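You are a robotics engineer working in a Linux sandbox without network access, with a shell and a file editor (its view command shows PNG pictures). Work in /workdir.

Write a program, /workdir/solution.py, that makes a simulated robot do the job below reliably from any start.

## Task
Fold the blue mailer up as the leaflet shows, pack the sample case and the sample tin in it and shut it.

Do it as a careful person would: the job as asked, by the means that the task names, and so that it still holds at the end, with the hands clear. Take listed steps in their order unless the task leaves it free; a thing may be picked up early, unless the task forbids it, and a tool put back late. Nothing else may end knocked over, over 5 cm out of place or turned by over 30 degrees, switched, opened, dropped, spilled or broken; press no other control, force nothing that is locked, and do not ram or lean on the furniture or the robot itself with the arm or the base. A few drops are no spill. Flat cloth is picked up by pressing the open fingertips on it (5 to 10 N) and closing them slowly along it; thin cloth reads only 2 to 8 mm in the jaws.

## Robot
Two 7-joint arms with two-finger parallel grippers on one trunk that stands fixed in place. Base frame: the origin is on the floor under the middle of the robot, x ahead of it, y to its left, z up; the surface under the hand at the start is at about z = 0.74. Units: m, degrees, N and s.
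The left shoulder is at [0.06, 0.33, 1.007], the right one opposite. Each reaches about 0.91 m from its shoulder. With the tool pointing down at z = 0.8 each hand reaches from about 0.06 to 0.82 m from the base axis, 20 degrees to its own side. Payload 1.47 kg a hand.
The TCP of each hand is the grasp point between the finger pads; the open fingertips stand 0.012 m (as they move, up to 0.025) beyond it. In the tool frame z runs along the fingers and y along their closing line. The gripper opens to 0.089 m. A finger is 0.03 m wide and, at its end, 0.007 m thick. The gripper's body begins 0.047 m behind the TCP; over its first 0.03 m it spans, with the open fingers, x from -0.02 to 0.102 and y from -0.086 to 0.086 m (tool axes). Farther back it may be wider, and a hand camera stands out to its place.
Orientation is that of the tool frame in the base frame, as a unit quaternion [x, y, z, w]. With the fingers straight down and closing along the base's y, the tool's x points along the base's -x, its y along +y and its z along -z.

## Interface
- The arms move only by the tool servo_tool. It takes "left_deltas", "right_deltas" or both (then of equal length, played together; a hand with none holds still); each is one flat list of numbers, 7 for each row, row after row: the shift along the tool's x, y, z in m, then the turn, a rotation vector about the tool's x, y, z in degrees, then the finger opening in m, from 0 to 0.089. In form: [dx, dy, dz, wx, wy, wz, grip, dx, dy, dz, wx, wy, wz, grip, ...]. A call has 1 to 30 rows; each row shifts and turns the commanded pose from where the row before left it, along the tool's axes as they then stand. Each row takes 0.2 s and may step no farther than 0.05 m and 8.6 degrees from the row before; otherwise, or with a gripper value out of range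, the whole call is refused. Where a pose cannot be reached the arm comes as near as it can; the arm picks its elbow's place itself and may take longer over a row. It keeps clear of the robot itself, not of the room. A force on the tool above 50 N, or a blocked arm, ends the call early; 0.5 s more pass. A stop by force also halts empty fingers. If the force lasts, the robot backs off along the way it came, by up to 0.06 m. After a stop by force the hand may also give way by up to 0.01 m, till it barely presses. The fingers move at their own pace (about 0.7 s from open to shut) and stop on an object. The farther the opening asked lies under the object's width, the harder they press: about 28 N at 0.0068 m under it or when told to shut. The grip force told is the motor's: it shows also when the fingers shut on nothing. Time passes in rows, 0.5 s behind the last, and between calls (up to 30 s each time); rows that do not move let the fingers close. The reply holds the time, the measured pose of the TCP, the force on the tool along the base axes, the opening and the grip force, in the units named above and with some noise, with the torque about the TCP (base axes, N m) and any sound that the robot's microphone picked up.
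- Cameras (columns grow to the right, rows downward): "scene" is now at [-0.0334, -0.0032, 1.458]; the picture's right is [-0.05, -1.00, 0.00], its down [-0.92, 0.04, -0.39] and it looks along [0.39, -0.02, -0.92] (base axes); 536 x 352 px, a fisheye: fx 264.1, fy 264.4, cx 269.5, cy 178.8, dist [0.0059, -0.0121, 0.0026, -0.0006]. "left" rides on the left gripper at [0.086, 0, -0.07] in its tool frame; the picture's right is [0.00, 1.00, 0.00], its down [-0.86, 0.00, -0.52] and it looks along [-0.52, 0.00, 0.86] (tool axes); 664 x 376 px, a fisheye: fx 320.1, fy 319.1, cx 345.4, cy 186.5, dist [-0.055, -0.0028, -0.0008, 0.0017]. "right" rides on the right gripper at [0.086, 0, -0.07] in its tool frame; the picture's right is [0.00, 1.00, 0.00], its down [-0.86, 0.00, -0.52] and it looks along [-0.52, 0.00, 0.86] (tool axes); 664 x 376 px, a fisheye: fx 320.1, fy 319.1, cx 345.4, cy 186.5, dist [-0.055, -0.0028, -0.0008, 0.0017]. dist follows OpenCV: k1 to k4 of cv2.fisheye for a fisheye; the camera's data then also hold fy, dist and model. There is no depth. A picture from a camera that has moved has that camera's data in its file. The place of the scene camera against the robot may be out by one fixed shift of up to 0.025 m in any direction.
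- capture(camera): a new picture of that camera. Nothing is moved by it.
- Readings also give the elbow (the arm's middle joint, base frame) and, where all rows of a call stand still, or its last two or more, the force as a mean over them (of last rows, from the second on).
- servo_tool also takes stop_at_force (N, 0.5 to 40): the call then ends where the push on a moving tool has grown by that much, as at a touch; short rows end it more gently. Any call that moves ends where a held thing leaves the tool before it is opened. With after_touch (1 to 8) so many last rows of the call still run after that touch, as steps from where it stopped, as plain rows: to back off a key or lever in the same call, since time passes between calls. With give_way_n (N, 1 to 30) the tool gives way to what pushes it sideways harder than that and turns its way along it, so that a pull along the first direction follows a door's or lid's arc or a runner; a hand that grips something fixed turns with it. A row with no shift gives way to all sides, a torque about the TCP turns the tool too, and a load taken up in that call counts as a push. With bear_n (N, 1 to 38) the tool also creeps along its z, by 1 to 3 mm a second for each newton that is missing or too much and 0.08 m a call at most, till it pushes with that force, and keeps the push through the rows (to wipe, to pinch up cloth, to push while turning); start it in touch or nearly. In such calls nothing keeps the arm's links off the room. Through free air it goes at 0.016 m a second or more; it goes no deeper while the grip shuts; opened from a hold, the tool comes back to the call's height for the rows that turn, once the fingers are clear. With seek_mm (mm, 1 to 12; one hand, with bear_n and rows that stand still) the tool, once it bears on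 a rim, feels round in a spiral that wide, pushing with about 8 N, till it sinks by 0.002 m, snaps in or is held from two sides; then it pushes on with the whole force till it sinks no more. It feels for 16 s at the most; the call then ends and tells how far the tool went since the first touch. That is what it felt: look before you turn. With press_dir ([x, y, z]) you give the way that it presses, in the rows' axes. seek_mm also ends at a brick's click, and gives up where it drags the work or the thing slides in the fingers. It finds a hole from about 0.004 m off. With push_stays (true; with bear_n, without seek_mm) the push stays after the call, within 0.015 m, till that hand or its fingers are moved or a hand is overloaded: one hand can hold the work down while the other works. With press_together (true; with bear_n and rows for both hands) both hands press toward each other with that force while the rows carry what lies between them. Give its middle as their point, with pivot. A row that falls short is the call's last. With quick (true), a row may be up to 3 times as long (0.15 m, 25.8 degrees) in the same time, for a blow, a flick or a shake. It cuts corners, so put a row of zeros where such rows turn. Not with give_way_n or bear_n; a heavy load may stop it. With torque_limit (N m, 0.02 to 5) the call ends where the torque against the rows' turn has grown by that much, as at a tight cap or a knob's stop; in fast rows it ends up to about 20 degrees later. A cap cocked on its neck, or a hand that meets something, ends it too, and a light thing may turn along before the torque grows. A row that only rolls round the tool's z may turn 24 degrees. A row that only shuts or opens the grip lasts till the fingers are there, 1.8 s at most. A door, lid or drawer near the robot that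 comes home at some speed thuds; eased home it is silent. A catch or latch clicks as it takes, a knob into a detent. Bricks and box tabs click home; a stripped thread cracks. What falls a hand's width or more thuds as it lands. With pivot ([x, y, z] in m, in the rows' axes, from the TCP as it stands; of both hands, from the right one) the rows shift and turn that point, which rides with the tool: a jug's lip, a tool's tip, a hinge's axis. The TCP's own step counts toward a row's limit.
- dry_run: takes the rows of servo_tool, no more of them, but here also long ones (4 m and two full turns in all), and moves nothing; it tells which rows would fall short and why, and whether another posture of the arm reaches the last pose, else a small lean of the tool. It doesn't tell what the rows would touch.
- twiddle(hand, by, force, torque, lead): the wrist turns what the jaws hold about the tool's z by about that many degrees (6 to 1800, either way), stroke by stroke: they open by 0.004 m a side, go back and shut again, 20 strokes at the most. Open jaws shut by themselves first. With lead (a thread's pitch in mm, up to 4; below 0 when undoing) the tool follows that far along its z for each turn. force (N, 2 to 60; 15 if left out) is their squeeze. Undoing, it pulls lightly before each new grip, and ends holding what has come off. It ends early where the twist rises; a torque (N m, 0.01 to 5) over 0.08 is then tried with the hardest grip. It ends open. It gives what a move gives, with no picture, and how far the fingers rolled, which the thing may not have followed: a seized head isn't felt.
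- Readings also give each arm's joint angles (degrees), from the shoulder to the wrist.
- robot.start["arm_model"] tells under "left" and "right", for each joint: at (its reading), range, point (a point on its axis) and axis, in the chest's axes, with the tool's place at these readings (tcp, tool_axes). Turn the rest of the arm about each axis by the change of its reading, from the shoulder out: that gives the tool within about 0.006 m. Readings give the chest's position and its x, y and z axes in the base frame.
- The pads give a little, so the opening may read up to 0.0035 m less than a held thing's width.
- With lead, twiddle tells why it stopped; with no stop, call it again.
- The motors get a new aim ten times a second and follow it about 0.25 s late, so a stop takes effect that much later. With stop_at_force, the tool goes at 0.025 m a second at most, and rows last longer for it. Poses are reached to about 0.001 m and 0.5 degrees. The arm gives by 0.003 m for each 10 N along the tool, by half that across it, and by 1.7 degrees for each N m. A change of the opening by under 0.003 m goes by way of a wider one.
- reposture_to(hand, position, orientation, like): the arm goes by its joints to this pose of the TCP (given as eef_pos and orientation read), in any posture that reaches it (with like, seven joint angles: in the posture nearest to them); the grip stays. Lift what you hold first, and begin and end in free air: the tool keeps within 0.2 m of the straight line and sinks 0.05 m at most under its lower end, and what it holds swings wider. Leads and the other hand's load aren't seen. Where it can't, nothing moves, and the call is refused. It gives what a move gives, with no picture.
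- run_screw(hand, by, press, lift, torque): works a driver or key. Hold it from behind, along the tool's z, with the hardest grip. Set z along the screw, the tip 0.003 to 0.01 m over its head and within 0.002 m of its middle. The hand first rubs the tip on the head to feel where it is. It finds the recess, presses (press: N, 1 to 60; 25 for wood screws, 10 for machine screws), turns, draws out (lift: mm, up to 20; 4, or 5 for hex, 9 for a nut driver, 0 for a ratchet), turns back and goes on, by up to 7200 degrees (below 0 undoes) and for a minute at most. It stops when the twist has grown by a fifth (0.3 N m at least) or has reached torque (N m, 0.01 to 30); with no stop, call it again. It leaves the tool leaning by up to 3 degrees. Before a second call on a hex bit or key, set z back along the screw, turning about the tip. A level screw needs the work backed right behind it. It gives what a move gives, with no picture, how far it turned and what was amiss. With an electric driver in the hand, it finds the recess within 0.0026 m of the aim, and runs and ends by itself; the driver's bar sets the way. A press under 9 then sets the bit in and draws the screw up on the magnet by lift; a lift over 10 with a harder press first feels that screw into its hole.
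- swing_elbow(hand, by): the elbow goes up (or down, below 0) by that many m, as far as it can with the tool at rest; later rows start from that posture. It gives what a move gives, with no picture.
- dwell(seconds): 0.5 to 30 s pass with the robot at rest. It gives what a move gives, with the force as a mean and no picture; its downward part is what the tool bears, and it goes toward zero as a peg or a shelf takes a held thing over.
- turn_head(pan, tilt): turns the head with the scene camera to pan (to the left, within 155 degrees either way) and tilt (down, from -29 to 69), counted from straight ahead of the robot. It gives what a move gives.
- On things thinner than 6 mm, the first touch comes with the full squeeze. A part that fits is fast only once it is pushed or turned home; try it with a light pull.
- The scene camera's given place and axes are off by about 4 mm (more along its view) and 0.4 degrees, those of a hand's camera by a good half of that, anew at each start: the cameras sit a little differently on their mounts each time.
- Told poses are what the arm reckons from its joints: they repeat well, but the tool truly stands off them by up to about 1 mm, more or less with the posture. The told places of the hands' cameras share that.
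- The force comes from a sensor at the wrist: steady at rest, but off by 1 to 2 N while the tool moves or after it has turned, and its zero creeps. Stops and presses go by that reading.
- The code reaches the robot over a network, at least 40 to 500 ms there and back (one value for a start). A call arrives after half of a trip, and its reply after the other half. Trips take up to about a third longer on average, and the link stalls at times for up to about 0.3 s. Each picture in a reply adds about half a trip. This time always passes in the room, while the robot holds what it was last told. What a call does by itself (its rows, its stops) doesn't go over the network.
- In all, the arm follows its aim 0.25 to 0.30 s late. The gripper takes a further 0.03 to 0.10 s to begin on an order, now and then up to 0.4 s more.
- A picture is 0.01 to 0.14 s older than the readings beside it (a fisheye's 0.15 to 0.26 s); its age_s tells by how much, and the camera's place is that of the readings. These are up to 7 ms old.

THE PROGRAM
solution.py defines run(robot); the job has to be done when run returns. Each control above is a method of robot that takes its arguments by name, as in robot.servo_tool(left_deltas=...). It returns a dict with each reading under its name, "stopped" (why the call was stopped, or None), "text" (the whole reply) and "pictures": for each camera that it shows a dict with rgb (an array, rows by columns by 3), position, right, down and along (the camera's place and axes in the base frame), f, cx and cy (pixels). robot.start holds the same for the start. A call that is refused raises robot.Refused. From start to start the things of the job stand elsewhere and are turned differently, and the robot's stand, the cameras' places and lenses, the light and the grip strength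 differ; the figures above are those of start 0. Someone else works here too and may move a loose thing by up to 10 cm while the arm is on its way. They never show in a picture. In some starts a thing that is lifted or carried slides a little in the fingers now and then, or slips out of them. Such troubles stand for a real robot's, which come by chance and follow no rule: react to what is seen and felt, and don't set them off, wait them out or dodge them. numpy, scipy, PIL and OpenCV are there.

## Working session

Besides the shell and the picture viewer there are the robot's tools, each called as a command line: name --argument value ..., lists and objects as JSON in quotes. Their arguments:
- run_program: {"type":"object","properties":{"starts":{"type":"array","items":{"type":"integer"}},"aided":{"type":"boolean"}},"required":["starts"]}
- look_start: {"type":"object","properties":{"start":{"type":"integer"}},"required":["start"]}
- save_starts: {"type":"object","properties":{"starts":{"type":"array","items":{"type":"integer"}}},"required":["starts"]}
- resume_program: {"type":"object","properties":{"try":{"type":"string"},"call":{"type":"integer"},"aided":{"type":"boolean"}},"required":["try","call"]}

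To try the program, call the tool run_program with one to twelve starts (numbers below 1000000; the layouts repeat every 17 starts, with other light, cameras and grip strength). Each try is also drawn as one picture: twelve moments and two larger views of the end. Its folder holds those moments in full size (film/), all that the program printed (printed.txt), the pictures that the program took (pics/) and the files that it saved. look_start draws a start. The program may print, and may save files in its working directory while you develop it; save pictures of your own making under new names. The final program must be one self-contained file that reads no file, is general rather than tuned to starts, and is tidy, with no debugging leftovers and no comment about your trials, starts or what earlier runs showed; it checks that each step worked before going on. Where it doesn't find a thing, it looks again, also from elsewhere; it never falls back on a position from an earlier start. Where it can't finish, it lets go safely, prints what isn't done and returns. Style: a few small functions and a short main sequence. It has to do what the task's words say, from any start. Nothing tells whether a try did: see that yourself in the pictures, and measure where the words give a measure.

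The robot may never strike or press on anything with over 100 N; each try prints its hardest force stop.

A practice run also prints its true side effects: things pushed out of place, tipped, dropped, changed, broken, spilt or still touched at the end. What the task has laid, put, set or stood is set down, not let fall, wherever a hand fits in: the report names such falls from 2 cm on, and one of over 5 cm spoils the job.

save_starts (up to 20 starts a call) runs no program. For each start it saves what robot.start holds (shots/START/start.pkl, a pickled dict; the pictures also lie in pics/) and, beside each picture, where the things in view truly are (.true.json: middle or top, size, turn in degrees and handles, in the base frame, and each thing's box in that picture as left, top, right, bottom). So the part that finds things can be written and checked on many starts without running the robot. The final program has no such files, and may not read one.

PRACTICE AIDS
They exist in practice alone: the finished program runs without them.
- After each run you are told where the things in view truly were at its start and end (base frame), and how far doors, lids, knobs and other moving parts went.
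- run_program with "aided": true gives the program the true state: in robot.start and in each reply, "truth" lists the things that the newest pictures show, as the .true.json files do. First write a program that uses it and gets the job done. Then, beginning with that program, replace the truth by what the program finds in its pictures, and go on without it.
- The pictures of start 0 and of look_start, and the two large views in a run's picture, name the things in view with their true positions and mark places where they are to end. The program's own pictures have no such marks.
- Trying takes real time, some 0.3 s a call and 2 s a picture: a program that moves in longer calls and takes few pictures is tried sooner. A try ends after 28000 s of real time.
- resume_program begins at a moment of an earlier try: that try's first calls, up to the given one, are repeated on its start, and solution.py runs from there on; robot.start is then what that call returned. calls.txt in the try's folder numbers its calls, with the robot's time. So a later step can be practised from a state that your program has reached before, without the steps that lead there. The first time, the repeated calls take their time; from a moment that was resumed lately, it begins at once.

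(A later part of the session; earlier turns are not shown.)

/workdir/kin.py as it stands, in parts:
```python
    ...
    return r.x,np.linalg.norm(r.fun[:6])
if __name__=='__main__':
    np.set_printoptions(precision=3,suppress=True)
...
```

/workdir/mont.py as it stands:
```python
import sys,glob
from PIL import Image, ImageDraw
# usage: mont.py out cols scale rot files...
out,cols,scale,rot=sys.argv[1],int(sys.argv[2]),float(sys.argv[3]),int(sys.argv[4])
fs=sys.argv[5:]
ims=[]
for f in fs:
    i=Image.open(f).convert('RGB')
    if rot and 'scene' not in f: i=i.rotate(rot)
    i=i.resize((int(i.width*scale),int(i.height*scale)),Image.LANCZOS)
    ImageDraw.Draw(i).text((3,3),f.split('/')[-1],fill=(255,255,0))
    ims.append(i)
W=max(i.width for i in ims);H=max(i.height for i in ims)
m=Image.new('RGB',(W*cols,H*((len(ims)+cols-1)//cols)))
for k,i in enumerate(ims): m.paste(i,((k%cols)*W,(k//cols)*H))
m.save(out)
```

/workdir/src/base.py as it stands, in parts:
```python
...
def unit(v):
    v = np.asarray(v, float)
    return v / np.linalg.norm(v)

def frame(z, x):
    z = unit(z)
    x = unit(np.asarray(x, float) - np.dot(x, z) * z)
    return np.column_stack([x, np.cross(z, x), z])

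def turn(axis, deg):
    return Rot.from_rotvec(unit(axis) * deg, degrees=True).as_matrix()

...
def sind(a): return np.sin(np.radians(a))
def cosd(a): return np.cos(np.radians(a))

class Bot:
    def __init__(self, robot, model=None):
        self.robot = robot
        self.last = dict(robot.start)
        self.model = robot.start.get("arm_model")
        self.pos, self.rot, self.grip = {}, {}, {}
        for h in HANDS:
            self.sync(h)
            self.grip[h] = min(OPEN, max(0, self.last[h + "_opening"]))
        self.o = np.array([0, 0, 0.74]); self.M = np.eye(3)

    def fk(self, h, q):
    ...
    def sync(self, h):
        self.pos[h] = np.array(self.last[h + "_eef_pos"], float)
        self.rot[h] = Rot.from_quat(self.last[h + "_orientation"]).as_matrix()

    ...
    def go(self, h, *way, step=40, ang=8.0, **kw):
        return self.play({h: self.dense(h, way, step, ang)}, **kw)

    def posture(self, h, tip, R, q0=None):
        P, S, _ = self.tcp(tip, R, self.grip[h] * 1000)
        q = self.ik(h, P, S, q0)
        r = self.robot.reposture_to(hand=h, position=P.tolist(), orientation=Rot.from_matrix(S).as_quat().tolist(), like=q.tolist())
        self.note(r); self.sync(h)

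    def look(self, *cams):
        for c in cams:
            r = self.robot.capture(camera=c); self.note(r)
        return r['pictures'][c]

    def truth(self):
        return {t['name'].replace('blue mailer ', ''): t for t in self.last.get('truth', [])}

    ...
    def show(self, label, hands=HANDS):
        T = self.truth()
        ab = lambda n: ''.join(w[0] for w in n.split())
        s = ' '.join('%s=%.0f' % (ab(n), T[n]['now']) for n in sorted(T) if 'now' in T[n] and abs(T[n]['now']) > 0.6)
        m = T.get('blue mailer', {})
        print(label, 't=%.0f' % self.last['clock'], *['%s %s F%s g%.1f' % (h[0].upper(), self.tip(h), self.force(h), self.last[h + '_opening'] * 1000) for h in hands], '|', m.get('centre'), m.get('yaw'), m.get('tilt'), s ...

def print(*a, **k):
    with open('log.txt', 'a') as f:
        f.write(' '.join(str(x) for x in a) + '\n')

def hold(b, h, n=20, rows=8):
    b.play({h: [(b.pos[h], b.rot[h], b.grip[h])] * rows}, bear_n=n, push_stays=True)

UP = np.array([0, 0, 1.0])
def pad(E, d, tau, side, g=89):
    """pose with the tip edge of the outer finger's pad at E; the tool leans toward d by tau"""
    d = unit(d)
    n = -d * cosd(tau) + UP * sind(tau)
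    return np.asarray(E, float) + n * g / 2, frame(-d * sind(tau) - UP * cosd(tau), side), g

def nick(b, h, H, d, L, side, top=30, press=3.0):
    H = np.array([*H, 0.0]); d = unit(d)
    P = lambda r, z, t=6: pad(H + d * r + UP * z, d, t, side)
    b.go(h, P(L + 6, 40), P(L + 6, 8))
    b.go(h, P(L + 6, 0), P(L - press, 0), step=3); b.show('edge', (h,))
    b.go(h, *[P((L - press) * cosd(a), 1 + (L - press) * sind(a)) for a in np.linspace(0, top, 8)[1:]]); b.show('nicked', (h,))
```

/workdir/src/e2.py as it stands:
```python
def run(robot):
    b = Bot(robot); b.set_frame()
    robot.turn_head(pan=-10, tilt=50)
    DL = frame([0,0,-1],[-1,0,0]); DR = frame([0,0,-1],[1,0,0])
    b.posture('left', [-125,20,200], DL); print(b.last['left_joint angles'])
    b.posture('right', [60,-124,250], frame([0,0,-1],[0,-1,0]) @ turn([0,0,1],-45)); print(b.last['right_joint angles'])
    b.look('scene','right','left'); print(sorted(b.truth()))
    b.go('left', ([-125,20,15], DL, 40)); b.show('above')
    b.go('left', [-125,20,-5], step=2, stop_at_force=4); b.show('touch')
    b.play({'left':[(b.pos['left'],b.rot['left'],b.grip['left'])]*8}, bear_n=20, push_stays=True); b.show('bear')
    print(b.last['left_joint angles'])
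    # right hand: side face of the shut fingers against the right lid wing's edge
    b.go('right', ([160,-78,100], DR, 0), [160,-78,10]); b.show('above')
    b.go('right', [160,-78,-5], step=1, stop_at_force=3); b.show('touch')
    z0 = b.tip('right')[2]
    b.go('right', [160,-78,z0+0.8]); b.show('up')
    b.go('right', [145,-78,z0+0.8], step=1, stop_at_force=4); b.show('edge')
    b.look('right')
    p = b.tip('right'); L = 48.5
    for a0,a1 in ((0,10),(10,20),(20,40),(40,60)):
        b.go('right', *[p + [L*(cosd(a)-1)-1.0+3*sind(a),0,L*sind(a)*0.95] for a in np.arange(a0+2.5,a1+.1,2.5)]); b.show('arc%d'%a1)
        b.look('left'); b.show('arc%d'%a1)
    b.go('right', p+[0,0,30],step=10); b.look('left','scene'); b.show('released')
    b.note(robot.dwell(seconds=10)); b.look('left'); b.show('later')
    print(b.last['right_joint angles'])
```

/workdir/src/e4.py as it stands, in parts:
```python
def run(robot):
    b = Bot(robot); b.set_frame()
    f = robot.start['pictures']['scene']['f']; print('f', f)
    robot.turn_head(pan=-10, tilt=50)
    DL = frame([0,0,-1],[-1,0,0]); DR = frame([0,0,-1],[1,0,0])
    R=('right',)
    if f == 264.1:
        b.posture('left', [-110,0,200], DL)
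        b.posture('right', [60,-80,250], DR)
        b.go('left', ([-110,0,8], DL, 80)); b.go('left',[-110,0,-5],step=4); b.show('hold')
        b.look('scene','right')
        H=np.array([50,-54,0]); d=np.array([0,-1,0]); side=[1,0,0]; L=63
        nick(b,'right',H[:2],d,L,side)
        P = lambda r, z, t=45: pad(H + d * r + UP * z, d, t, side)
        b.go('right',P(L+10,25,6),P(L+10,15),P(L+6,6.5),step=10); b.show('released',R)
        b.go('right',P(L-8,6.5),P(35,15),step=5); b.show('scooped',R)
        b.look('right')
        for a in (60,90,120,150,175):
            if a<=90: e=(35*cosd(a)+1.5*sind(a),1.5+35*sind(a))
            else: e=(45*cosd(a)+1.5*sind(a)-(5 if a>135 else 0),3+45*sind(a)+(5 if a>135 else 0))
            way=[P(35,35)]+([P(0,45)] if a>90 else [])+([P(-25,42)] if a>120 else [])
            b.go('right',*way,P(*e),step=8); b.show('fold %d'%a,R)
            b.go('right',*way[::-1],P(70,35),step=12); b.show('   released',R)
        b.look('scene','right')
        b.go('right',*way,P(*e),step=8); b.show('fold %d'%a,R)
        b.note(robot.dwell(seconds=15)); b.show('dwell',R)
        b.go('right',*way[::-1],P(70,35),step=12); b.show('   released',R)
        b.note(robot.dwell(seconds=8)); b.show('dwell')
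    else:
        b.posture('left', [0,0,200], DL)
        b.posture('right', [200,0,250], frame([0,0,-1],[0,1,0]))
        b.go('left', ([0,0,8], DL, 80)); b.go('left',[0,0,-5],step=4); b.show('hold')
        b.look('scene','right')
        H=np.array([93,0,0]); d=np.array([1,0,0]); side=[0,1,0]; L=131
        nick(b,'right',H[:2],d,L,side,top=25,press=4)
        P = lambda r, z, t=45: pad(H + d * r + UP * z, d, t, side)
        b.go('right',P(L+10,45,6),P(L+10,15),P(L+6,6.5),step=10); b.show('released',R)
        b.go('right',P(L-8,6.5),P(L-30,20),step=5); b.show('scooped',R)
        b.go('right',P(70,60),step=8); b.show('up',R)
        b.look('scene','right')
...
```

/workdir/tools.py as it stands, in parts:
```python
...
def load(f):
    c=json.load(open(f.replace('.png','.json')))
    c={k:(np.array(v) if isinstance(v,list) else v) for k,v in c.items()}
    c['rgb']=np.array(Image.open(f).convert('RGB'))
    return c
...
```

run_program --starts '[0,17]' --aided true

```text
start 0: the program ran to its end; ended at 88 s after 29 calls; force stops 0; side effects: sample mailer is still touched; sample mailer left side is still touched; picture: runs/005_start0/film.png
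truly, at the start (base frame, m): blue mailer middle [0.565, -0.143, 0.741], turned -103.0 degrees; sample case middle [0.688, -0.37, 0.749], turned -36.0 degrees; blue mailer inside top [0.569, -0.144, 0.743], turned -103.0 degrees; sample tin middle [0.654, 0.193, 0.749], turned 126.0 degrees; blue mailer right inner wall middle [0.522, -0.332, 0.741], turned to 0.0 degrees (shut 90.0, open 0.0); blue mailer right wall top middle [0.53, -0.299, 0.741], turned to 0.0 degrees (shut 90.0, open 0.0); blue mailer right outer wall middle [0.537, -0.265, 0.741], turned to -0.0 degrees (shut 90.0, open 0.0); blue mailer right back ear middle [0.622, -0.273, 0.741], turned to 0.0 degrees (shut 90.0, open 0.0); blue mailer right lid wing middle [0.707, -0.283, 0.741], turned to 0.0 degrees (shut 90.0, open 0.0); blue mailer right front ear middle [0.458, -0.235, 0.741], turned to -0.0 degrees (shut 90.0, open 0.0); blue mailer back wall middle [0.649, -0.162, 0.741], turned to -0.0 degrees (shut 90.0, open 0.0); blue mailer lid middle [0.73, -0.181, 0.741], turned to -0.0 degrees (shut 90.0, open 0.0); blue mailer front wall middle [0.482, -0.124, 0.741], turned to 0.0 degrees (shut 90.0, open 0.0); blue mailer tuck flap middle [0.809, -0.198, 0.741], turned to -0.0 degrees (shut 90.0, open 0.0); blue mailer left back ear middle [0.672, -0.051, 0.741], turned to 0.0 degrees (shut 90.0, open 0.0); blue mailer left outer wall middle [0.593, -0.021, 0.741], turned to -0.0 degrees (shut 90.0, open 0.0)
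truly, at the end (base frame, m): blue mailer middle [0.566, -0.144, 0.741], turned -103.0 degrees; sample case middle [0.688, -0.37, 0.749], turned -36.0 degrees; blue mailer inside top [0.57, -0.144, 0.743], turned -103.0 degrees; sample tin middle [0.654, 0.193, 0.749], turned 126.0 degrees; blue mailer left outer wall middle [0.593, -0.022, 0.741], turned to -0.0 degrees (shut 90.0, open 0.0); blue mailer left wall top middle [0.601, 0.012, 0.741], turned to 0.1 degrees (shut 90.0, open 0.0); blue mailer left back ear middle [0.673, -0.051, 0.742], turned to 0.5 degrees (shut 90.0, open 0.0); blue mailer left inner wall middle [0.608, 0.046, 0.742], turned to -0.0 degrees (shut 90.0, open 0.0); blue mailer left front ear middle [0.509, -0.014, 0.742], turned to 0.3 degrees (shut 90.0, open 0.0); blue mailer front wall middle [0.483, -0.125, 0.742], turned to 0.0 degrees (shut 90.0, open 0.0); blue mailer right front ear middle [0.459, -0.236, 0.742], turned to -0.0 degrees (shut 90.0, open 0.0); blue mailer back wall middle [0.65, -0.162, 0.742], turned to 0.0 degrees (shut 90.0, open 0.0); blue mailer right outer wall middle [0.539, -0.265, 0.742], turned to -0.0 degrees (shut 90.0, open 0.0); blue mailer left lid wing middle [0.755, -0.078, 0.742], turned to 0.4 degrees (shut 90.0, open 0.0); blue mailer right wall top middle [0.531, -0.3, 0.742], turned to -0.0 degrees (shut 90.0, open 0.0); blue mailer right inner wall middle [0.523, -0.333, 0.742], turned to 0.0 degrees (shut 90.0, open 0.0)
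truly, parts that move: blue mailer right inner wall turns from 90 (shut) to 0 (open) degrees: 0 at the start, 0 to 0 on the way, 0 at the end; blue mailer right wall top turns from 90 (shut) to 0 (open) degrees: 0 at the start, 0 to 0 on the way, -0 at the end; blue mailer right outer wall turns from 90 (shut) to 0 (open) degrees: -0 at the start, -0 to -0 on the way, -0 at the end; blue mailer right back ear turns from 90 (shut) to 0 (open) degrees: 0 at the start, 0 to 0 on the way, -0 at the end; blue mailer right lid wing turns from 90 (shut) to 0 (open) degrees: 0 at the start, 0 to 0 on the way, 0 at the end; blue mailer right front ear turns from 90 (shut) to 0 (open) degrees: -0 at the start, -0 to -0 on the way, -0 at the end; blue mailer back wall turns from 90 (shut) to 0 (open) degrees: -0 at the start, -0 to -0 on the way, 0 at the end; blue mailer lid turns from 90 (shut) to 0 (open) degrees: -0 at the start, -0 to -0 on the way, -0 at the end

start 17: the program ran to its end; ended at 97 s after 29 calls; force stops 0; side effects: sample mailer is still touched; sample mailer left side is still touched; picture: runs/005_start17/film.png
truly, at the start (base frame, m): blue mailer middle [0.565, -0.143, 0.741], turned -103.0 degrees; sample case middle [0.688, -0.37, 0.749], turned -36.0 degrees; blue mailer inside top [0.569, -0.144, 0.743], turned -103.0 degrees; sample tin middle [0.654, 0.193, 0.749], turned 126.0 degrees; blue mailer left front ear middle [0.508, -0.013, 0.741], turned to -0.0 degrees (shut 90.0, open 0.0); blue mailer left inner wall middle [0.608, 0.046, 0.741], turned to 0.0 degrees (shut 90.0, open 0.0); blue mailer left wall top middle [0.6, 0.013, 0.741], turned to 0.0 degrees (shut 90.0, open 0.0); blue mailer left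 outer wall middle [0.593, -0.021, 0.741], turned to -0.0 degrees (shut 90.0, open 0.0); blue mailer front wall middle [0.482, -0.124, 0.741], turned to 0.0 degrees (shut 90.0, open 0.0); blue mailer left back ear middle [0.672, -0.051, 0.741], turned to 0.0 degrees (shut 90.0, open 0.0); blue mailer back wall middle [0.649, -0.162, 0.741], turned to -0.0 degrees (shut 90.0, open 0.0); blue mailer right front ear middle [0.458, -0.235, 0.741], turned to -0.0 degrees (shut 90.0, open 0.0); blue mailer left lid wing middle [0.754, -0.078, 0.741], turned to 0.0 degrees (shut 90.0, open 0.0)
truly, at the end (base frame, m): blue mailer middle [0.567, -0.144, 0.741], turned -102.0 degrees; sample case middle [0.688, -0.37, 0.749], turned -36.0 degrees; blue mailer inside top [0.571, -0.145, 0.743], turned -102.0 degrees; sample tin middle [0.654, 0.193, 0.749], turned 126.0 degrees; blue mailer left outer wall middle [0.594, -0.022, 0.741], turned to -0.0 degrees (shut 90.0, open 0.0); blue mailer left wall top middle [0.602, 0.012, 0.741], turned to 0.1 degrees (shut 90.0, open 0.0); blue mailer left back ear middle [0.674, -0.051, 0.742], turned to 1.1 degrees (shut 90.0, open 0.0); blue mailer left inner wall middle [0.609, 0.046, 0.742], turned to -0.0 degrees (shut 90.0, open 0.0); blue mailer left front ear middle [0.51, -0.015, 0.742], turned to 1.2 degrees (shut 90.0, open 0.0); blue mailer front wall middle [0.484, -0.126, 0.742], turned to 0.0 degrees (shut 90.0, open 0.0); blue mailer right front ear middle [0.461, -0.237, 0.742], turned to -0.0 degrees (shut 90.0, open 0.0); blue mailer back wall middle [0.651, -0.162, 0.742], turned to 0.0 degrees (shut 90.0, open 0.0); blue mailer right outer wall middle [0.541, -0.266, 0.742], turned to 0.1 degrees (shut 90.0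, open 0.0); blue mailer left lid wing middle [0.756, -0.078, 0.742], turned to 1.2 degrees (shut 90.0, open 0.0); blue mailer right wall top middle [0.533, -0.3, 0.742], turned to -0.1 degrees (shut 90.0, open 0.0); blue mailer right inner wall middle [0.526, -0.334, 0.742], turned to -0.1 degrees (shut 90.0, open 0.0)
truly, parts that move: blue mailer left front ear turns from 90 (shut) to 0 (open) degrees: -0 at the start, -0 to 1.2 on the way, 1.2 at the end; blue mailer left inner wall turns from 90 (shut) to 0 (open) degrees: 0 at the start, 0 to 0 on the way, -0 at the end; blue mailer left wall top turns from 90 (shut) to 0 (open) degrees: 0 at the start, 0 to 0.1 on the way, 0.1 at the end; blue mailer left outer wall turns from 90 (shut) to 0 (open) degrees: -0 at the start, -0 to -0 on the way, -0 at the end; blue mailer front wall turns from 90 (shut) to 0 (open) degrees: 0 at the start, 0 to 1 on the way, 0 at the end; blue mailer left back ear turns from 90 (shut) to 0 (open) degrees: 0 at the start, 0 to 1.2 on the way, 1.1 at the end; blue mailer back wall turns from 90 (shut) to 0 (open) degrees: -0 at the start, -0 to -0 on the way, 0 at the end; blue mailer right front ear turns from 90 (shut) to 0 (open) degrees: -0 at the start, -0 to -0 on the way, -0 at the end
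```

```bash
cd /workdir; F=""; for R in $(ls -d runs/* | tail -2); do ls -ld --time-style=full-iso $R $R/solution.py; cat $R/log.txt; F="$F $(ls $R/pics/*.png | tail -n +6)"; done; python3 mont.py v/a.png 3 0.9 180 $F
```

```text
drwxr-xr-x 4 agent agent 4096 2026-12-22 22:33:03.083582859 +0000 runs/005_start0
-rw-r--r-- 1 agent agent 9247 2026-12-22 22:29:36.504736763 +0000 runs/005_start0/solution.py
f 264.1
hold t=13 L [-108.9    1.6    1.9] F[-1.5 -2.1  8.9] g80.8 R [ 60.  -79.9 249.7] F[-1.4 -0.6 -0.3] g88.7 | [0.565, -0.143, 0.741] -103.0 0 
edge t=18 R [ 50.3 -71.5   5. ] F[-0.2 -3.2  2.8] g88.7 | [0.565, -0.143, 0.741] -103.0 0 
nicked t=20 R [ 50.4 -62.6  35.6] F[-1.8 -0.8 -0.1] g88.7 | [0.566, -0.143, 0.741] -103.0 0 fw=1
released t=23 R [ 50.1 -92.8  38.4] F[-1.7 -0.8 -0.6] g88.7 | [0.566, -0.143, 0.741] -103.0 0 fw=1
scooped t=26 R [ 49.6 -58.4  46.8] F[-1.1 -1.  -0.7] g88.7 | [0.566, -0.143, 0.741] -103.0 0 
fold 60 t=28 R [ 50.2 -41.7  62.7] F[-1.3 -1.1 -0.7] g88.7 | [0.566, -0.143, 0.741] -103.0 0 
   released t=30 R [ 50.7 -92.9  67.2] F[-1.3 -0.8 -0.1] g88.7 | [0.566, -0.143, 0.741] -103.0 0 
fold 90 t=32 R [ 49.7 -25.6  68.1] F[-1.1 -1.4 -0.3] g88.7 | [0.566, -0.143, 0.741] -103.0 0 
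   released t=34 R [ 50.5 -92.7  66.6] F[-1.4 -0.4 -0.5] g88.7 | [0.566, -0.143, 0.741] -103.0 0 
fold 120 t=37 R [50.3 -2.7 73.6] F[-0.8 -1.1 -0.3] g88.7 | [0.566, -0.143, 0.741] -103.0 0 
   released t=40 R [ 51.2 -93.6  66.2] F[-1.3 -0.7 -0.5] g88.7 | [0.566, -0.143, 0.741] -103.0 0 
fold 150 t=44 R [50.4 19.4 62.3] F[-1.4 -0.9 -0.5] g88.7 | [0.566, -0.143, 0.741] -103.0 0 
   released t=47 R [ 49.9 -94.2  67.4] F[-0.9 -0.4 -0.3] g88.7 | [0.566, -0.143, 0.741] -103.0 0 
fold 175 t=52 R [49.9 24.4 43.5] F[-1.2 -0.8 -0.4] g88.7 | [0.566, -0.143, 0.741] -103.0 0 
   released t=55 R [ 50.8 -94.1  67.3] F[-0.8 -0.4 -0.8] g88.7 | [0.566, -0.143, 0.741] -103.0 0 
fold 175 t=60 R [50.3 24.4 44.6] F[-1.1 -1.  -0.1] g88.7 | [0.566, -0.143, 0.741] -103.0 0 
dwell t=76 R [50.5 24.3 44.7] F[-1.2 -0.9 -0.1] g88.7 | [0.566, -0.144, 0.741] -103.0 0 
   released t=80 R [ 50.8 -94.7  68.2] F[-1.  -1.  -0.5] g88.7 | [0.566, -0.144, 0.741] -103.0 0 
dwell t=88 L [-108.5    2.     1.9] F[-0.6 -1.4  8.5] g80.8 R [ 50.5 -94.7  68.1] F[-1.1 -0.8 -0.7] g88.7 | [0.566, -0.144, 0.741] -103.0 0 
drwxr-xr-x 4 agent agent 4096 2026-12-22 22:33:11.231583202 +0000 runs/005_start17
-rw-r--r-- 1 agent agent 9247 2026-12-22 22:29:38.223572523 +0000 runs/005_start17/solution.py
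f 264.1
hold t=15 L [-109.3    2.     2.8] F[-2.  -3.2 10.6] g82.1 R [ 61.3 -79.9 249.9] F[ 0.3  0.4 -0.5] g88.9 | [0.565, -0.143, 0.741] -103.0 0 
edge t=21 R [ 49.5 -70.5   5.1] F[ 0.6 -3.   0.9] g88.9 | [0.566, -0.143, 0.742] -103.0 0 
nicked t=24 R [ 48.6 -61.2  36.3] F[ 0.6  0.1 -0.7] g88.9 | [0.567, -0.144, 0.742] -102.0 0 fw=1 lbe=1 lfe=1 llw=1
released t=27 R [ 49.1 -91.   38.7] F[ 0.4  0.4 -0.4] g88.9 | [0.567, -0.144, 0.742] -102.0 0 fw=1 lbe=1 lfe=1 llw=1
scooped t=30 R [ 49.8 -57.1  46.9] F[-0.1 -0.  -1.2] g88.9 | [0.567, -0.144, 0.741] -102.0 0 lbe=1 lfe=1 llw=1
fold 60 t=32 R [ 48.7 -40.7  63.8] F[-0.1  0.5 -0.7] g88.9 | [0.567, -0.144, 0.741] -102.0 0 lbe=1 lfe=1 llw=1
   released t=34 R [ 49.7 -91.6  67.3] F[ 0.7  0.4 -0.6] g88.9 | [0.567, -0.144, 0.741] -102.0 0 lbe=1 lfe=1 llw=1
fold 90 t=37 R [ 49.2 -24.   68.3] F[ 0.1  0.6 -0.4] g88.9 | [0.567, -0.144, 0.741] -102.0 0 lbe=1 lfe=1
   released t=40 R [ 50.  -91.9  67. ] F[-0.1  0.2 -0.3] g88.9 | [0.567, -0.144, 0.741] -102.0 0 lbe=1 lfe=1 llw=1
fold 120 t=43 R [49.  -1.  74.4] F[-0.1  0.3 -0.3] g88.9 | [0.567, -0.144, 0.741] -102.0 0 lbe=1 lfe=1
   released t=46 R [ 49.2 -92.4  67.1] F[ 0.3  0.2 -0.5] g88.9 | [0.567, -0.144, 0.741] -102.0 0 lbe=1 lfe=1 llw=1
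fold 150 t=50 R [48.6 20.4 63.2] F[ 0.6  0.2 -0.6] g88.9 | [0.567, -0.144, 0.741] -102.0 0 lbe=1 lfe=1
   released t=54 R [ 49.5 -92.5  67.1] F[ 0.1  0.6 -0.9] g88.9 | [0.567, -0.144, 0.741] -102.0 0 lbe=1 lfe=1 llw=1
fold 175 t=58 R [49.2 26.6 44.3] F[ 0.  -0.1 -0.7] g88.9 | [0.567, -0.144, 0.741] -102.0 0 lbe=1 lfe=1
   released t=62 R [ 49.8 -92.9  67.9] F[ 0.2  0.4 -1.1] g88.9 | [0.567, -0.144, 0.741] -102.0 0 lbe=1 lfe=1 llw=1
fold 175 t=68 R [48.7 25.6 45.2] F[ 0.1  0.  -0.7] g88.9 | [0.567, -0.144, 0.741] -102.0 0 lbe=1 lfe=1
dwell t=84 R [48.9 25.4 45.3] F[ 0.6  0.1 -0.6] g88.9 | [0.567, -0.144, 0.741] -102.0 0 lbe=1 lfe=1
   released t=88 R [ 49.9 -93.7  68. ] F[ 0.5  0.5 -0.6] g88.9 | [0.567, -0.144, 0.741] -102.0 0 lbe=1 lfe=1 llw=1
dwell t=97 L [-108.4    3.1    3. ] F[-1.1 -1.7  9.8] g81.7 R [ 49.  -93.9  68. ] F[ 0.2  0.1 -0.7] g88.9 | [0.567, -0.144, 0.741] -102.0 0 lbe=1 lfe=1 llw=1
```

View /workdir/v/a.png

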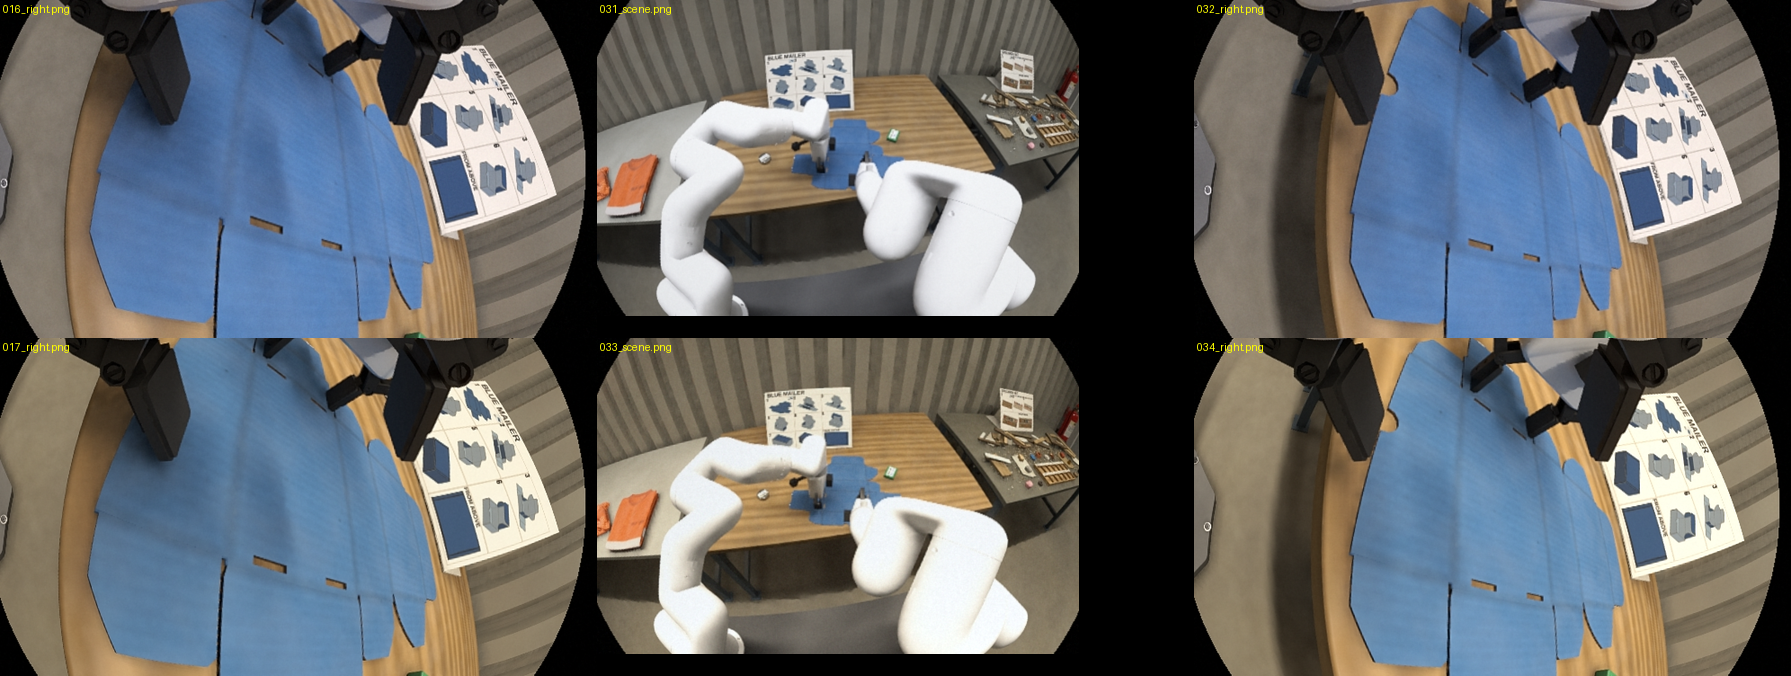

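```bash
cd /workdir && python3 - <<'EOF'
import re
s=open('src/base.py').read()
i=s.index('def nick(')
s=s[:i]+'''def nick(b, h, H, d, L, side, top=30, n=8, tau=6):
    H = np.array([*H, 0.0]); d = unit(d)
    P = lambda r, z, t=tau: pad(H + d * r + UP * z, d, t, side)
    b.go(h, P(L + 6, 40), P(L + 6, 8))
    b.go(h, P(L + 6, 0), P(L - 1, 0), step=3); b.show('edge', (h,))
    way = [P(L - 1, 0)] * 6 + [P((L - 1) * cosd(a), L * sind(a)) for a in np.linspace(0, 1, 13)[1:] ** 1.5 * top]
    b.go(h, *way, bear_n=n, press_dir=(P(0, 0)[1].T @ -d).tolist()); b.show('nicked')
'''
open('src/base.py','w').write(s)
from PIL import Image; import numpy as np
for r in ('005_start0','005_start17'): print(np.array(Image.open(f'runs/{r}/pics/000_left.png')).mean((0,1)))
s=open('src/e4.py').read()
s=s.replace("f = robot.start['pictures']['scene']['f']","f = robot.start['pictures']['left']['rgb'].mean((0,1))")
m=np.array(Image.open(f'runs/005_start0/pics/000_left.png')).mean((0,1))
s=s.replace("if f == 264.1:","if np.abs(f-%s).max()<1:"%m.round(2).tolist())
s=s.replace("b.posture('left', [-110,0,200], DL)","DL=turn([0,1,0],0)@frame([0,0,-1],[0,1,0]); b.posture('left', [-50,90,200], DL)")
s=s.replace("b.go('left', ([-110,0,8], DL, 80)); b.go('left',[-110,0,-5],step=4)","b.go('left', ([-50,90,5], DL, 80)); hold(b,'left',35,8)")
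s=s.replace("b.go('left',[0,0,-5],step=4)","hold(b,'left',35,8)")
s=s.replace("H=np.array([50,-54,0])","H=np.array([-30,-54,0])")
s=s.replace("[-50,90,200]","[-30,45,200]").replace("[-50,90,5]","[-30,45,5]").replace("[60,-80,250]","[90,-130,250]")
s=s.replace("        b.look('right')\n","        if b.truth()['front wall']['now']<5: return\n")
open('src/e4.py','w').write(s)
EOF
cat src/base.py src/e4.py > solution.py
```

```text
[145.7778254  126.09524401 109.4850479 ]
[136.66516598 120.56155473  96.42726224]
```

run_program --starts '[0,17]' --aided true

```text
start 0: the program crashed; ended at 2 s after 2 calls; force stops 0; side effects: none; picture: runs/006_start0/film.png
truly, at the start (base frame, m): blue mailer middle [0.565, -0.143, 0.741], turned -103.0 degrees; sample case middle [0.688, -0.37, 0.749], turned -36.0 degrees; blue mailer inside top [0.569, -0.144, 0.743], turned -103.0 degrees; sample tin middle [0.654, 0.193, 0.749], turned 126.0 degrees; blue mailer right inner wall middle [0.522, -0.332, 0.741], turned to 0.0 degrees (shut 90.0, open 0.0); blue mailer right wall top middle [0.53, -0.299, 0.741], turned to 0.0 degrees (shut 90.0, open 0.0); blue mailer right outer wall middle [0.537, -0.265, 0.741], turned to -0.0 degrees (shut 90.0, open 0.0); blue mailer right back ear middle [0.622, -0.273, 0.741], turned to 0.0 degrees (shut 90.0, open 0.0); blue mailer right lid wing middle [0.707, -0.283, 0.741], turned to 0.0 degrees (shut 90.0, open 0.0); blue mailer right front ear middle [0.458, -0.235, 0.741], turned to -0.0 degrees (shut 90.0, open 0.0); blue mailer back wall middle [0.649, -0.162, 0.741], turned to -0.0 degrees (shut 90.0, open 0.0); blue mailer lid middle [0.73, -0.181, 0.741], turned to -0.0 degrees (shut 90.0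, open 0.0); blue mailer front wall middle [0.482, -0.124, 0.741], turned to 0.0 degrees (shut 90.0, open 0.0); blue mailer tuck flap middle [0.809, -0.198, 0.741], turned to -0.0 degrees (shut 90.0, open 0.0); blue mailer left back ear middle [0.672, -0.051, 0.741], turned to 0.0 degrees (shut 90.0, open 0.0); blue mailer left outer wall middle [0.593, -0.021, 0.741], turned to -0.0 degrees (shut 90.0, open 0.0)
truly, at the end (base frame, m): blue mailer middle [0.565, -0.143, 0.741], turned -103.0 degrees; sample case middle [0.688, -0.37, 0.749], turned -36.0 degrees; blue mailer inside top [0.569, -0.144, 0.743], turned -103.0 degrees; sample tin middle [0.654, 0.193, 0.749], turned 126.0 degrees; blue mailer right inner wall middle [0.522, -0.332, 0.741], turned to 0.0 degrees (shut 90.0, open 0.0); blue mailer right wall top middle [0.53, -0.299, 0.741], turned to 0.0 degrees (shut 90.0, open 0.0); blue mailer right outer wall middle [0.537, -0.265, 0.741], turned to -0.0 degrees (shut 90.0, open 0.0); blue mailer right back ear middle [0.622, -0.273, 0.741], turned to 0.0 degrees (shut 90.0, open 0.0); blue mailer right lid wing middle [0.707, -0.283, 0.741], turned to 0.0 degrees (shut 90.0, open 0.0); blue mailer right front ear middle [0.458, -0.235, 0.741], turned to -0.0 degrees (shut 90.0, open 0.0); blue mailer back wall middle [0.649, -0.162, 0.741], turned to -0.0 degrees (shut 90.0, open 0.0); blue mailer lid middle [0.73, -0.181, 0.741], turned to -0.0 degrees (shut 90.0, open 0.0); blue mailer front wall middle [0.482, -0.124, 0.741], turned to 0.0 degrees (shut 90.0, open 0.0); blue mailer tuck flap middle [0.809, -0.198, 0.741], turned to -0.0 degrees (shut 90.0, open 0.0); blue mailer left back ear middle [0.672, -0.051, 0.741], turned to 0.0 degrees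 (shut 90.0, open 0.0); blue mailer left outer wall middle [0.593, -0.021, 0.741], turned to -0.0 degrees (shut 90.0, open 0.0)
truly, parts that move: blue mailer right inner wall turns from 90 (shut) to 0 (open) degrees: 0 at the start, 0 to 0 on the way, 0 at the end; blue mailer right wall top turns from 90 (shut) to 0 (open) degrees: 0 at the start, 0 to 0 on the way, 0 at the end; blue mailer right outer wall turns from 90 (shut) to 0 (open) degrees: -0 at the start, -0 to -0 on the way, -0 at the end; blue mailer right back ear turns from 90 (shut) to 0 (open) degrees: 0 at the start, 0 to 0 on the way, 0 at the end; blue mailer right lid wing turns from 90 (shut) to 0 (open) degrees: 0 at the start, 0 to 0 on the way, 0 at the end; blue mailer right front ear turns from 90 (shut) to 0 (open) degrees: -0 at the start, -0 to -0 on the way, -0 at the end; blue mailer back wall turns from 90 (shut) to 0 (open) degrees: -0 at the start, -0 to -0 on the way, -0 at the end; blue mailer lid turns from 90 (shut) to 0 (open) degrees: -0 at the start, -0 to -0 on the way, -0 at the end
Traceback (most recent call last):
  File "solution.py", line 177, in run
    DL=turn([0,1,0],0)@frame([0,0,-1],[0,1,0]); b.posture('left', [-30,45,200], DL)
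                                                ~~~~~~~~~^^^^^^^^^^^^^^^^^^^^^^^^^^
  File "solution.py", line 127, in posture
    r = self.robot.reposture_to(hand=h, position=P.tolist(), orientation=Rot.from_matrix(S).as_quat().tolist(), like=q.tolist())
Refused: it found no way there; nothing moved

start 17: the program crashed; ended at 17 s after 7 calls; force stops 0; side effects: sample mailer is still touched; picture: runs/006_start17/film.png
truly, at the start (base frame, m): blue mailer middle [0.565, -0.143, 0.741], turned -103.0 degrees; sample case middle [0.688, -0.37, 0.749], turned -36.0 degrees; blue mailer inside top [0.569, -0.144, 0.743], turned -103.0 degrees; sample tin middle [0.654, 0.193, 0.749], turned 126.0 degrees; blue mailer left front ear middle [0.508, -0.013, 0.741], turned to -0.0 degrees (shut 90.0, open 0.0); blue mailer left inner wall middle [0.608, 0.046, 0.741], turned to 0.0 degrees (shut 90.0, open 0.0); blue mailer left wall top middle [0.6, 0.013, 0.741], turned to 0.0 degrees (shut 90.0, open 0.0); blue mailer left outer wall middle [0.593, -0.021, 0.741], turned to -0.0 degrees (shut 90.0, open 0.0); blue mailer front wall middle [0.482, -0.124, 0.741], turned to 0.0 degrees (shut 90.0, open 0.0); blue mailer left back ear middle [0.672, -0.051, 0.741], turned to 0.0 degrees (shut 90.0, open 0.0); blue mailer back wall middle [0.649, -0.162, 0.741], turned to -0.0 degrees (shut 90.0, open 0.0); blue mailer right front ear middle [0.458, -0.235, 0.741], turned to -0.0 degrees (shut 90.0, open 0.0); blue mailer left lid wing middle [0.754, -0.078, 0.741], turned to 0.0 degrees (shut 90.0, open 0.0)
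truly, at the end (base frame, m): blue mailer middle [0.566, -0.144, 0.741], turned -103.0 degrees; sample case middle [0.688, -0.37, 0.749], turned -36.0 degrees; blue mailer inside top [0.57, -0.145, 0.743], turned -103.0 degrees; sample tin middle [0.654, 0.193, 0.749], turned 126.0 degrees; blue mailer back wall middle [0.65, -0.163, 0.741], turned to -0.0 degrees (shut 90.0, open 0.0); blue mailer front wall middle [0.483, -0.125, 0.742], turned to 0.3 degrees (shut 90.0, open 0.0); blue mailer right outer wall middle [0.539, -0.266, 0.742], turned to 0.2 degrees (shut 90.0, open 0.0); blue mailer left outer wall middle [0.594, -0.022, 0.742], turned to 0.0 degrees (shut 90.0, open 0.0); blue mailer right back ear middle [0.623, -0.274, 0.741], turned to 0.0 degrees (shut 90.0, open 0.0); blue mailer left back ear middle [0.674, -0.052, 0.742], turned to 0.1 degrees (shut 90.0, open 0.0); blue mailer right front ear middle [0.459, -0.236, 0.742], turned to 0.0 degrees (shut 90.0, open 0.0); blue mailer left front ear middle [0.51, -0.015, 0.742], turned to 0.1 degrees (shut 90.0, open 0.0); blue mailer right wall top middle [0.531, -0.3, 0.742], turned to -0.0 degrees (shut 90.0, open 0.0); blue mailer left wall top middle [0.602, 0.012, 0.742], turned to -0.0 degrees (shut 90.0, open 0.0); blue mailer lid middle [0.732, -0.182, 0.742], turned to -0.0 degrees (shut 90.0, open 0.0); blue mailer right inner wall middle [0.523, -0.333, 0.742], turned to -0.0 degrees (shut 90.0, open 0.0)
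truly, parts that move: blue mailer left front ear turns from 90 (shut) to 0 (open) degrees: -0 at the start, -0 to 0.1 on the way, 0.1 at the end; blue mailer left inner wall turns from 90 (shut) to 0 (open) degrees: 0 at the start, 0 to 0 on the way, 0 at the end; blue mailer left wall top turns from 90 (shut) to 0 (open) degrees: 0 at the start, 0 to 0 on the way, -0 at the end; blue mailer left outer wall turns from 90 (shut) to 0 (open) degrees: -0 at the start, -0 to -0 on the way, 0 at the end; blue mailer front wall turns from 90 (shut) to 0 (open) degrees: 0 at the start, 0 to 0.3 on the way, 0.3 at the end; blue mailer left back ear turns from 90 (shut) to 0 (open) degrees: 0 at the start, 0 to 0.1 on the way, 0.1 at the end; blue mailer back wall turns from 90 (shut) to 0 (open) degrees: -0 at the start, -0 to -0 on the way, -0 at the end; blue mailer right front ear turns from 90 (shut) to 0 (open) degrees: -0 at the start, -0 to -0 on the way, 0 at the end
Traceback (most recent call last):
  File "solution.py", line 204, in run
    nick(b,'right',H[:2],d,L,side,top=25,press=4)
    ~~~~^^^^^^^^^^^^^^^^^^^^^^^^^^^^^^^^^^^^^^^^^
TypeError: nick() got an unexpected keyword argument 'press'
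```

```bash
cd /workdir; F=""; for R in $(ls -d runs/* | tail -2); do cat $R/log.txt; F="$F $(ls $R/pics/*.png | tail -n +6)"; done; python3 mont.py v/a.png 2 0.9 180 $F
```

```text
f [145.8 126.1 109.5]
f [136.7 120.6  96.4]
hold t=16 L [1.1 3.6 1.8] F[ -8.3 -10.1  33. ] g89.3 R [199.8  -0.5 250.3] F[ 0.4  0.3 -0.7] g88.9 | [0.566, -0.144, 0.741] -103.0 0 Traceback (most recent call last):
  File "/workdir/mont.py", line 13, in <module>
    W=max(i.width for i in ims);H=max(i.height for i in ims)
ValueError: max() iterable argument is empty
```

```bash
cd /workdir && cat > mock.py <<'EOF'
"""kinematic stand-in: checks that a script runs, row limits and reach"""
import sys,pickle,json,glob,os,runpy,numpy as np,kin
from scipy.spatial.transform import Rotation as Rot
class Mock:
    class Refused(Exception): pass
    def __init__(s,n):
        s.start=pickle.load(open(f'/workdir/shots/{n}/start.pkl','rb'))
        T={}
        for f in glob.glob(f'/workdir/shots/{n}/pics/*.true.json'):
            for t in json.load(open(f))['things']:
                if 'now' in t: t['now']=30
                T[t['name']]=t
        s.start['truth']=list(T.values()); s.st=dict(s.start); s.n=0
        s.q={h:np.array(s.st[h+'_joint angles'],float) for h in('left','right')}
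    def put(s,h,p,R,q0=None):
        q=s.q[h] if q0 is None else np.array(q0); lo,hi=np.array(kin.AM[h]['range']).T
        for _ in range(8):
            P,T,pts,ax=kin.fk(h,q,True)
            e=np.r_[p-P,0.3*Rot.from_matrix(R@T.T).as_rotvec()]
            if np.linalg.norm(e)<3e-4: break
            J=np.vstack([np.cross(ax,P-pts).T,0.3*ax.T])
            q=np.clip(q+np.degrees(J.T@np.linalg.solve(J@J.T+1e-4*np.eye(6),e)),lo,hi)
        s.q[h]=q; s.err=max(s.err,np.linalg.norm(e))
        s.st[h+'_eef_pos']=p.tolist();s.st[h+'_orientation']=Rot.from_matrix(R).as_quat().tolist();s.st[h+'_joint angles']=q.round(1).tolist()
    def rep(s,dt):
        s.n+=1;s.st['clock']+=dt;s.st['text']='taken';return dict(s.st)
    def servo_tool(s,left_deltas=None,right_deltas=None,**kw):
        json.dumps(kw)
        for h,d in(('left',left_deltas),('right',right_deltas)):
            if d is None: continue
            d=np.reshape(d,(-1,7));assert len(d)<=30; s.err=0
            p=np.array(s.st[h+'_eef_pos']);R=Rot.from_quat(s.st[h+'_orientation']).as_matrix()
            for r in d:
                assert np.linalg.norm(r[:3])<=.05 and (np.linalg.norm(r[3:6])<=8.6 or np.linalg.norm(r[:5])<1e-6) and 0<=r[6]<=.089,r
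                p=p+R@r[:3];R=R@Rot.from_rotvec(r[3:6],degrees=True).as_matrix();s.put(h,p,R)
            s.st[h+'_opening']=r[6];n=len(d)
            if s.err>2e-3: print('MOCK call',s.n+1,h,'short',round(s.err,3),s.q[h].round())
        return s.rep(.2*n+.7)
    def reposture_to(s,hand,position,orientation,like=None):
        s.err=0;s.put(hand,np.array(position),Rot.from_quat(orientation).as_matrix(),like)
        if s.err>2e-3: print('MOCK posture',s.n+1,hand,'short',round(s.err,3),s.q[hand].round())
        return s.rep(4)
    def capture(s,camera): return s.rep(.2)
    def turn_head(s,pan,tilt): return s.rep(1)
    def dwell(s,seconds): return s.rep(seconds)
if __name__=='__main__':
    os.makedirs('/tmp/mock',exist_ok=True);os.chdir('/tmp/mock')
    for n in sys.argv[1:]:
        if os.path.exists('log.txt'): os.remove('log.txt')
        m=Mock(n);runpy.run_path('/workdir/solution.py')['run'](m);print('mock ok',n,m.n,'calls',round(m.st['clock']),'s')
EOF
python3 - <<'EOF'
s=open('src/e4.py').read()
s=s.replace(",press=4","")
s=s.replace("DL=turn([0,1,0],0)@frame([0,0,-1],[0,1,0]); b.posture('left', [-30,45,200], DL)","b.go('right',[330,-50,270]); DL=turn([1,0,0],-10)@frame([0,0,-1],[-1,1,0]); b.posture('left', [-60,70,200], DL)")
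s=s.replace("[-30,45,5]","[-60,70,9]").replace("[90,-130,250]","[150,-100,250]").replace("H=np.array([-30,-54,0])","H=np.array([30,-54,0])").replace("turn([1,0,0],-10)","turn([1,1,0],-10)")
open('src/e4.py','w').write(s)
EOF
cat src/base.py src/e4.py > solution.py; python3 mock.py 0 8
```

```text
MOCK posture 3 left short 0.06 [ 34.  81.  10.  -3.  -2. 111.  68.]
MOCK call 5 left short 0.219 [31. 78.  9. 24. -0. 82. 65.]
MOCK call 6 left short 0.036 [31. 78.  9. 25.  0. 81. 65.]
MOCK call 12 right short 0.318 [  24.   10.    9.  146. -108.   33.  175.]
MOCK call 13 right short 0.31 [ -59.  118.   83.  152. -159.  115.  174.]
MOCK call 15 right short 0.011 [ -56.  118.   85.  157. -157.  123.  175.]
MOCK call 16 right short 0.007 [ -57.  118.   89.  148. -156.  113.  170.]
MOCK call 17 right short 0.011 [ -56.  118.   85.  157. -157.  123.  175.]
MOCK call 18 right short 0.007 [ -56.  118.   91.  145. -155.  111.  168.]
MOCK call 19 right short 0.011 [ -56.  118.   85.  157. -157.  123.  175.]
MOCK call 20 right short 0.007 [ -56.  118.   90.  141. -156.  108.  167.]
MOCK call 21 right short 0.011 [ -56.  118.   85.  157. -157.  123.  175.]
MOCK call 22 right short 0.007 [ -57.  118.   87.  139. -158.  105.  167.]
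MOCK call 23 right short 0.011 [ -56.  118.   85.  157. -157.  123.  175.]
MOCK call 26 right short 0.007 [ -57.  118.   87.  139. -158.  105.  167.]
MOCK call 28 right short 0.011 [ -56.  118.   85.  157. -157.  123.  175.]
mock ok 0 29 calls 89 s
mock ok 8 16 calls 31 s
```

```bash
cd /workdir && python3 - <<'EOF'
import re
s=open('src/e4.py').read()
s=re.sub(r"if np.abs\(f-.*","if b.o[0]<0.55:",s)
s=s.replace("DL=turn([1,1,0],-10)@frame([0,0,-1],[-1,1,0]); b.posture('left', [-60,70,200], DL)","b.posture('left', [-70,50,200], DL)")
s=s.replace("([-60,70,9], DL, 80)","([-70,50,5], DL, 50)").replace("H=np.array([30,-54,0])","H=np.array([50,-54,0])")
s=s.replace("nick(b,'right',H[:2],d,L,side)","nick(b,'right',[30,-54],d,L,side,n=7)")
open('src/e4.py','w').write(s)
s=open('mock.py').read()
s=s.replace("q=np.clip(q+np.degrees(J.T@np.linalg.solve(J@J.T+1e-4*np.eye(6),e)),lo,hi)","""W=np.ones(7)
            for _ in range(2):
                dq=W*(J.T@np.linalg.solve((J*W)@J.T+1e-4*np.eye(6),e))
                W=np.clip(np.where(dq>0,hi-q,q-lo)/40,1e-3,1)**2
            q=np.clip(q+np.degrees(dq)*min(1,.2/np.abs(dq).max()),lo,hi)""")
open('mock.py','w').write(s)
EOF
cat src/base.py src/e4.py > solution.py; python3 mock.py 0 8
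```

```text
mock ok 0 16 calls 31 s
mock ok 8 29 calls 89 s
```

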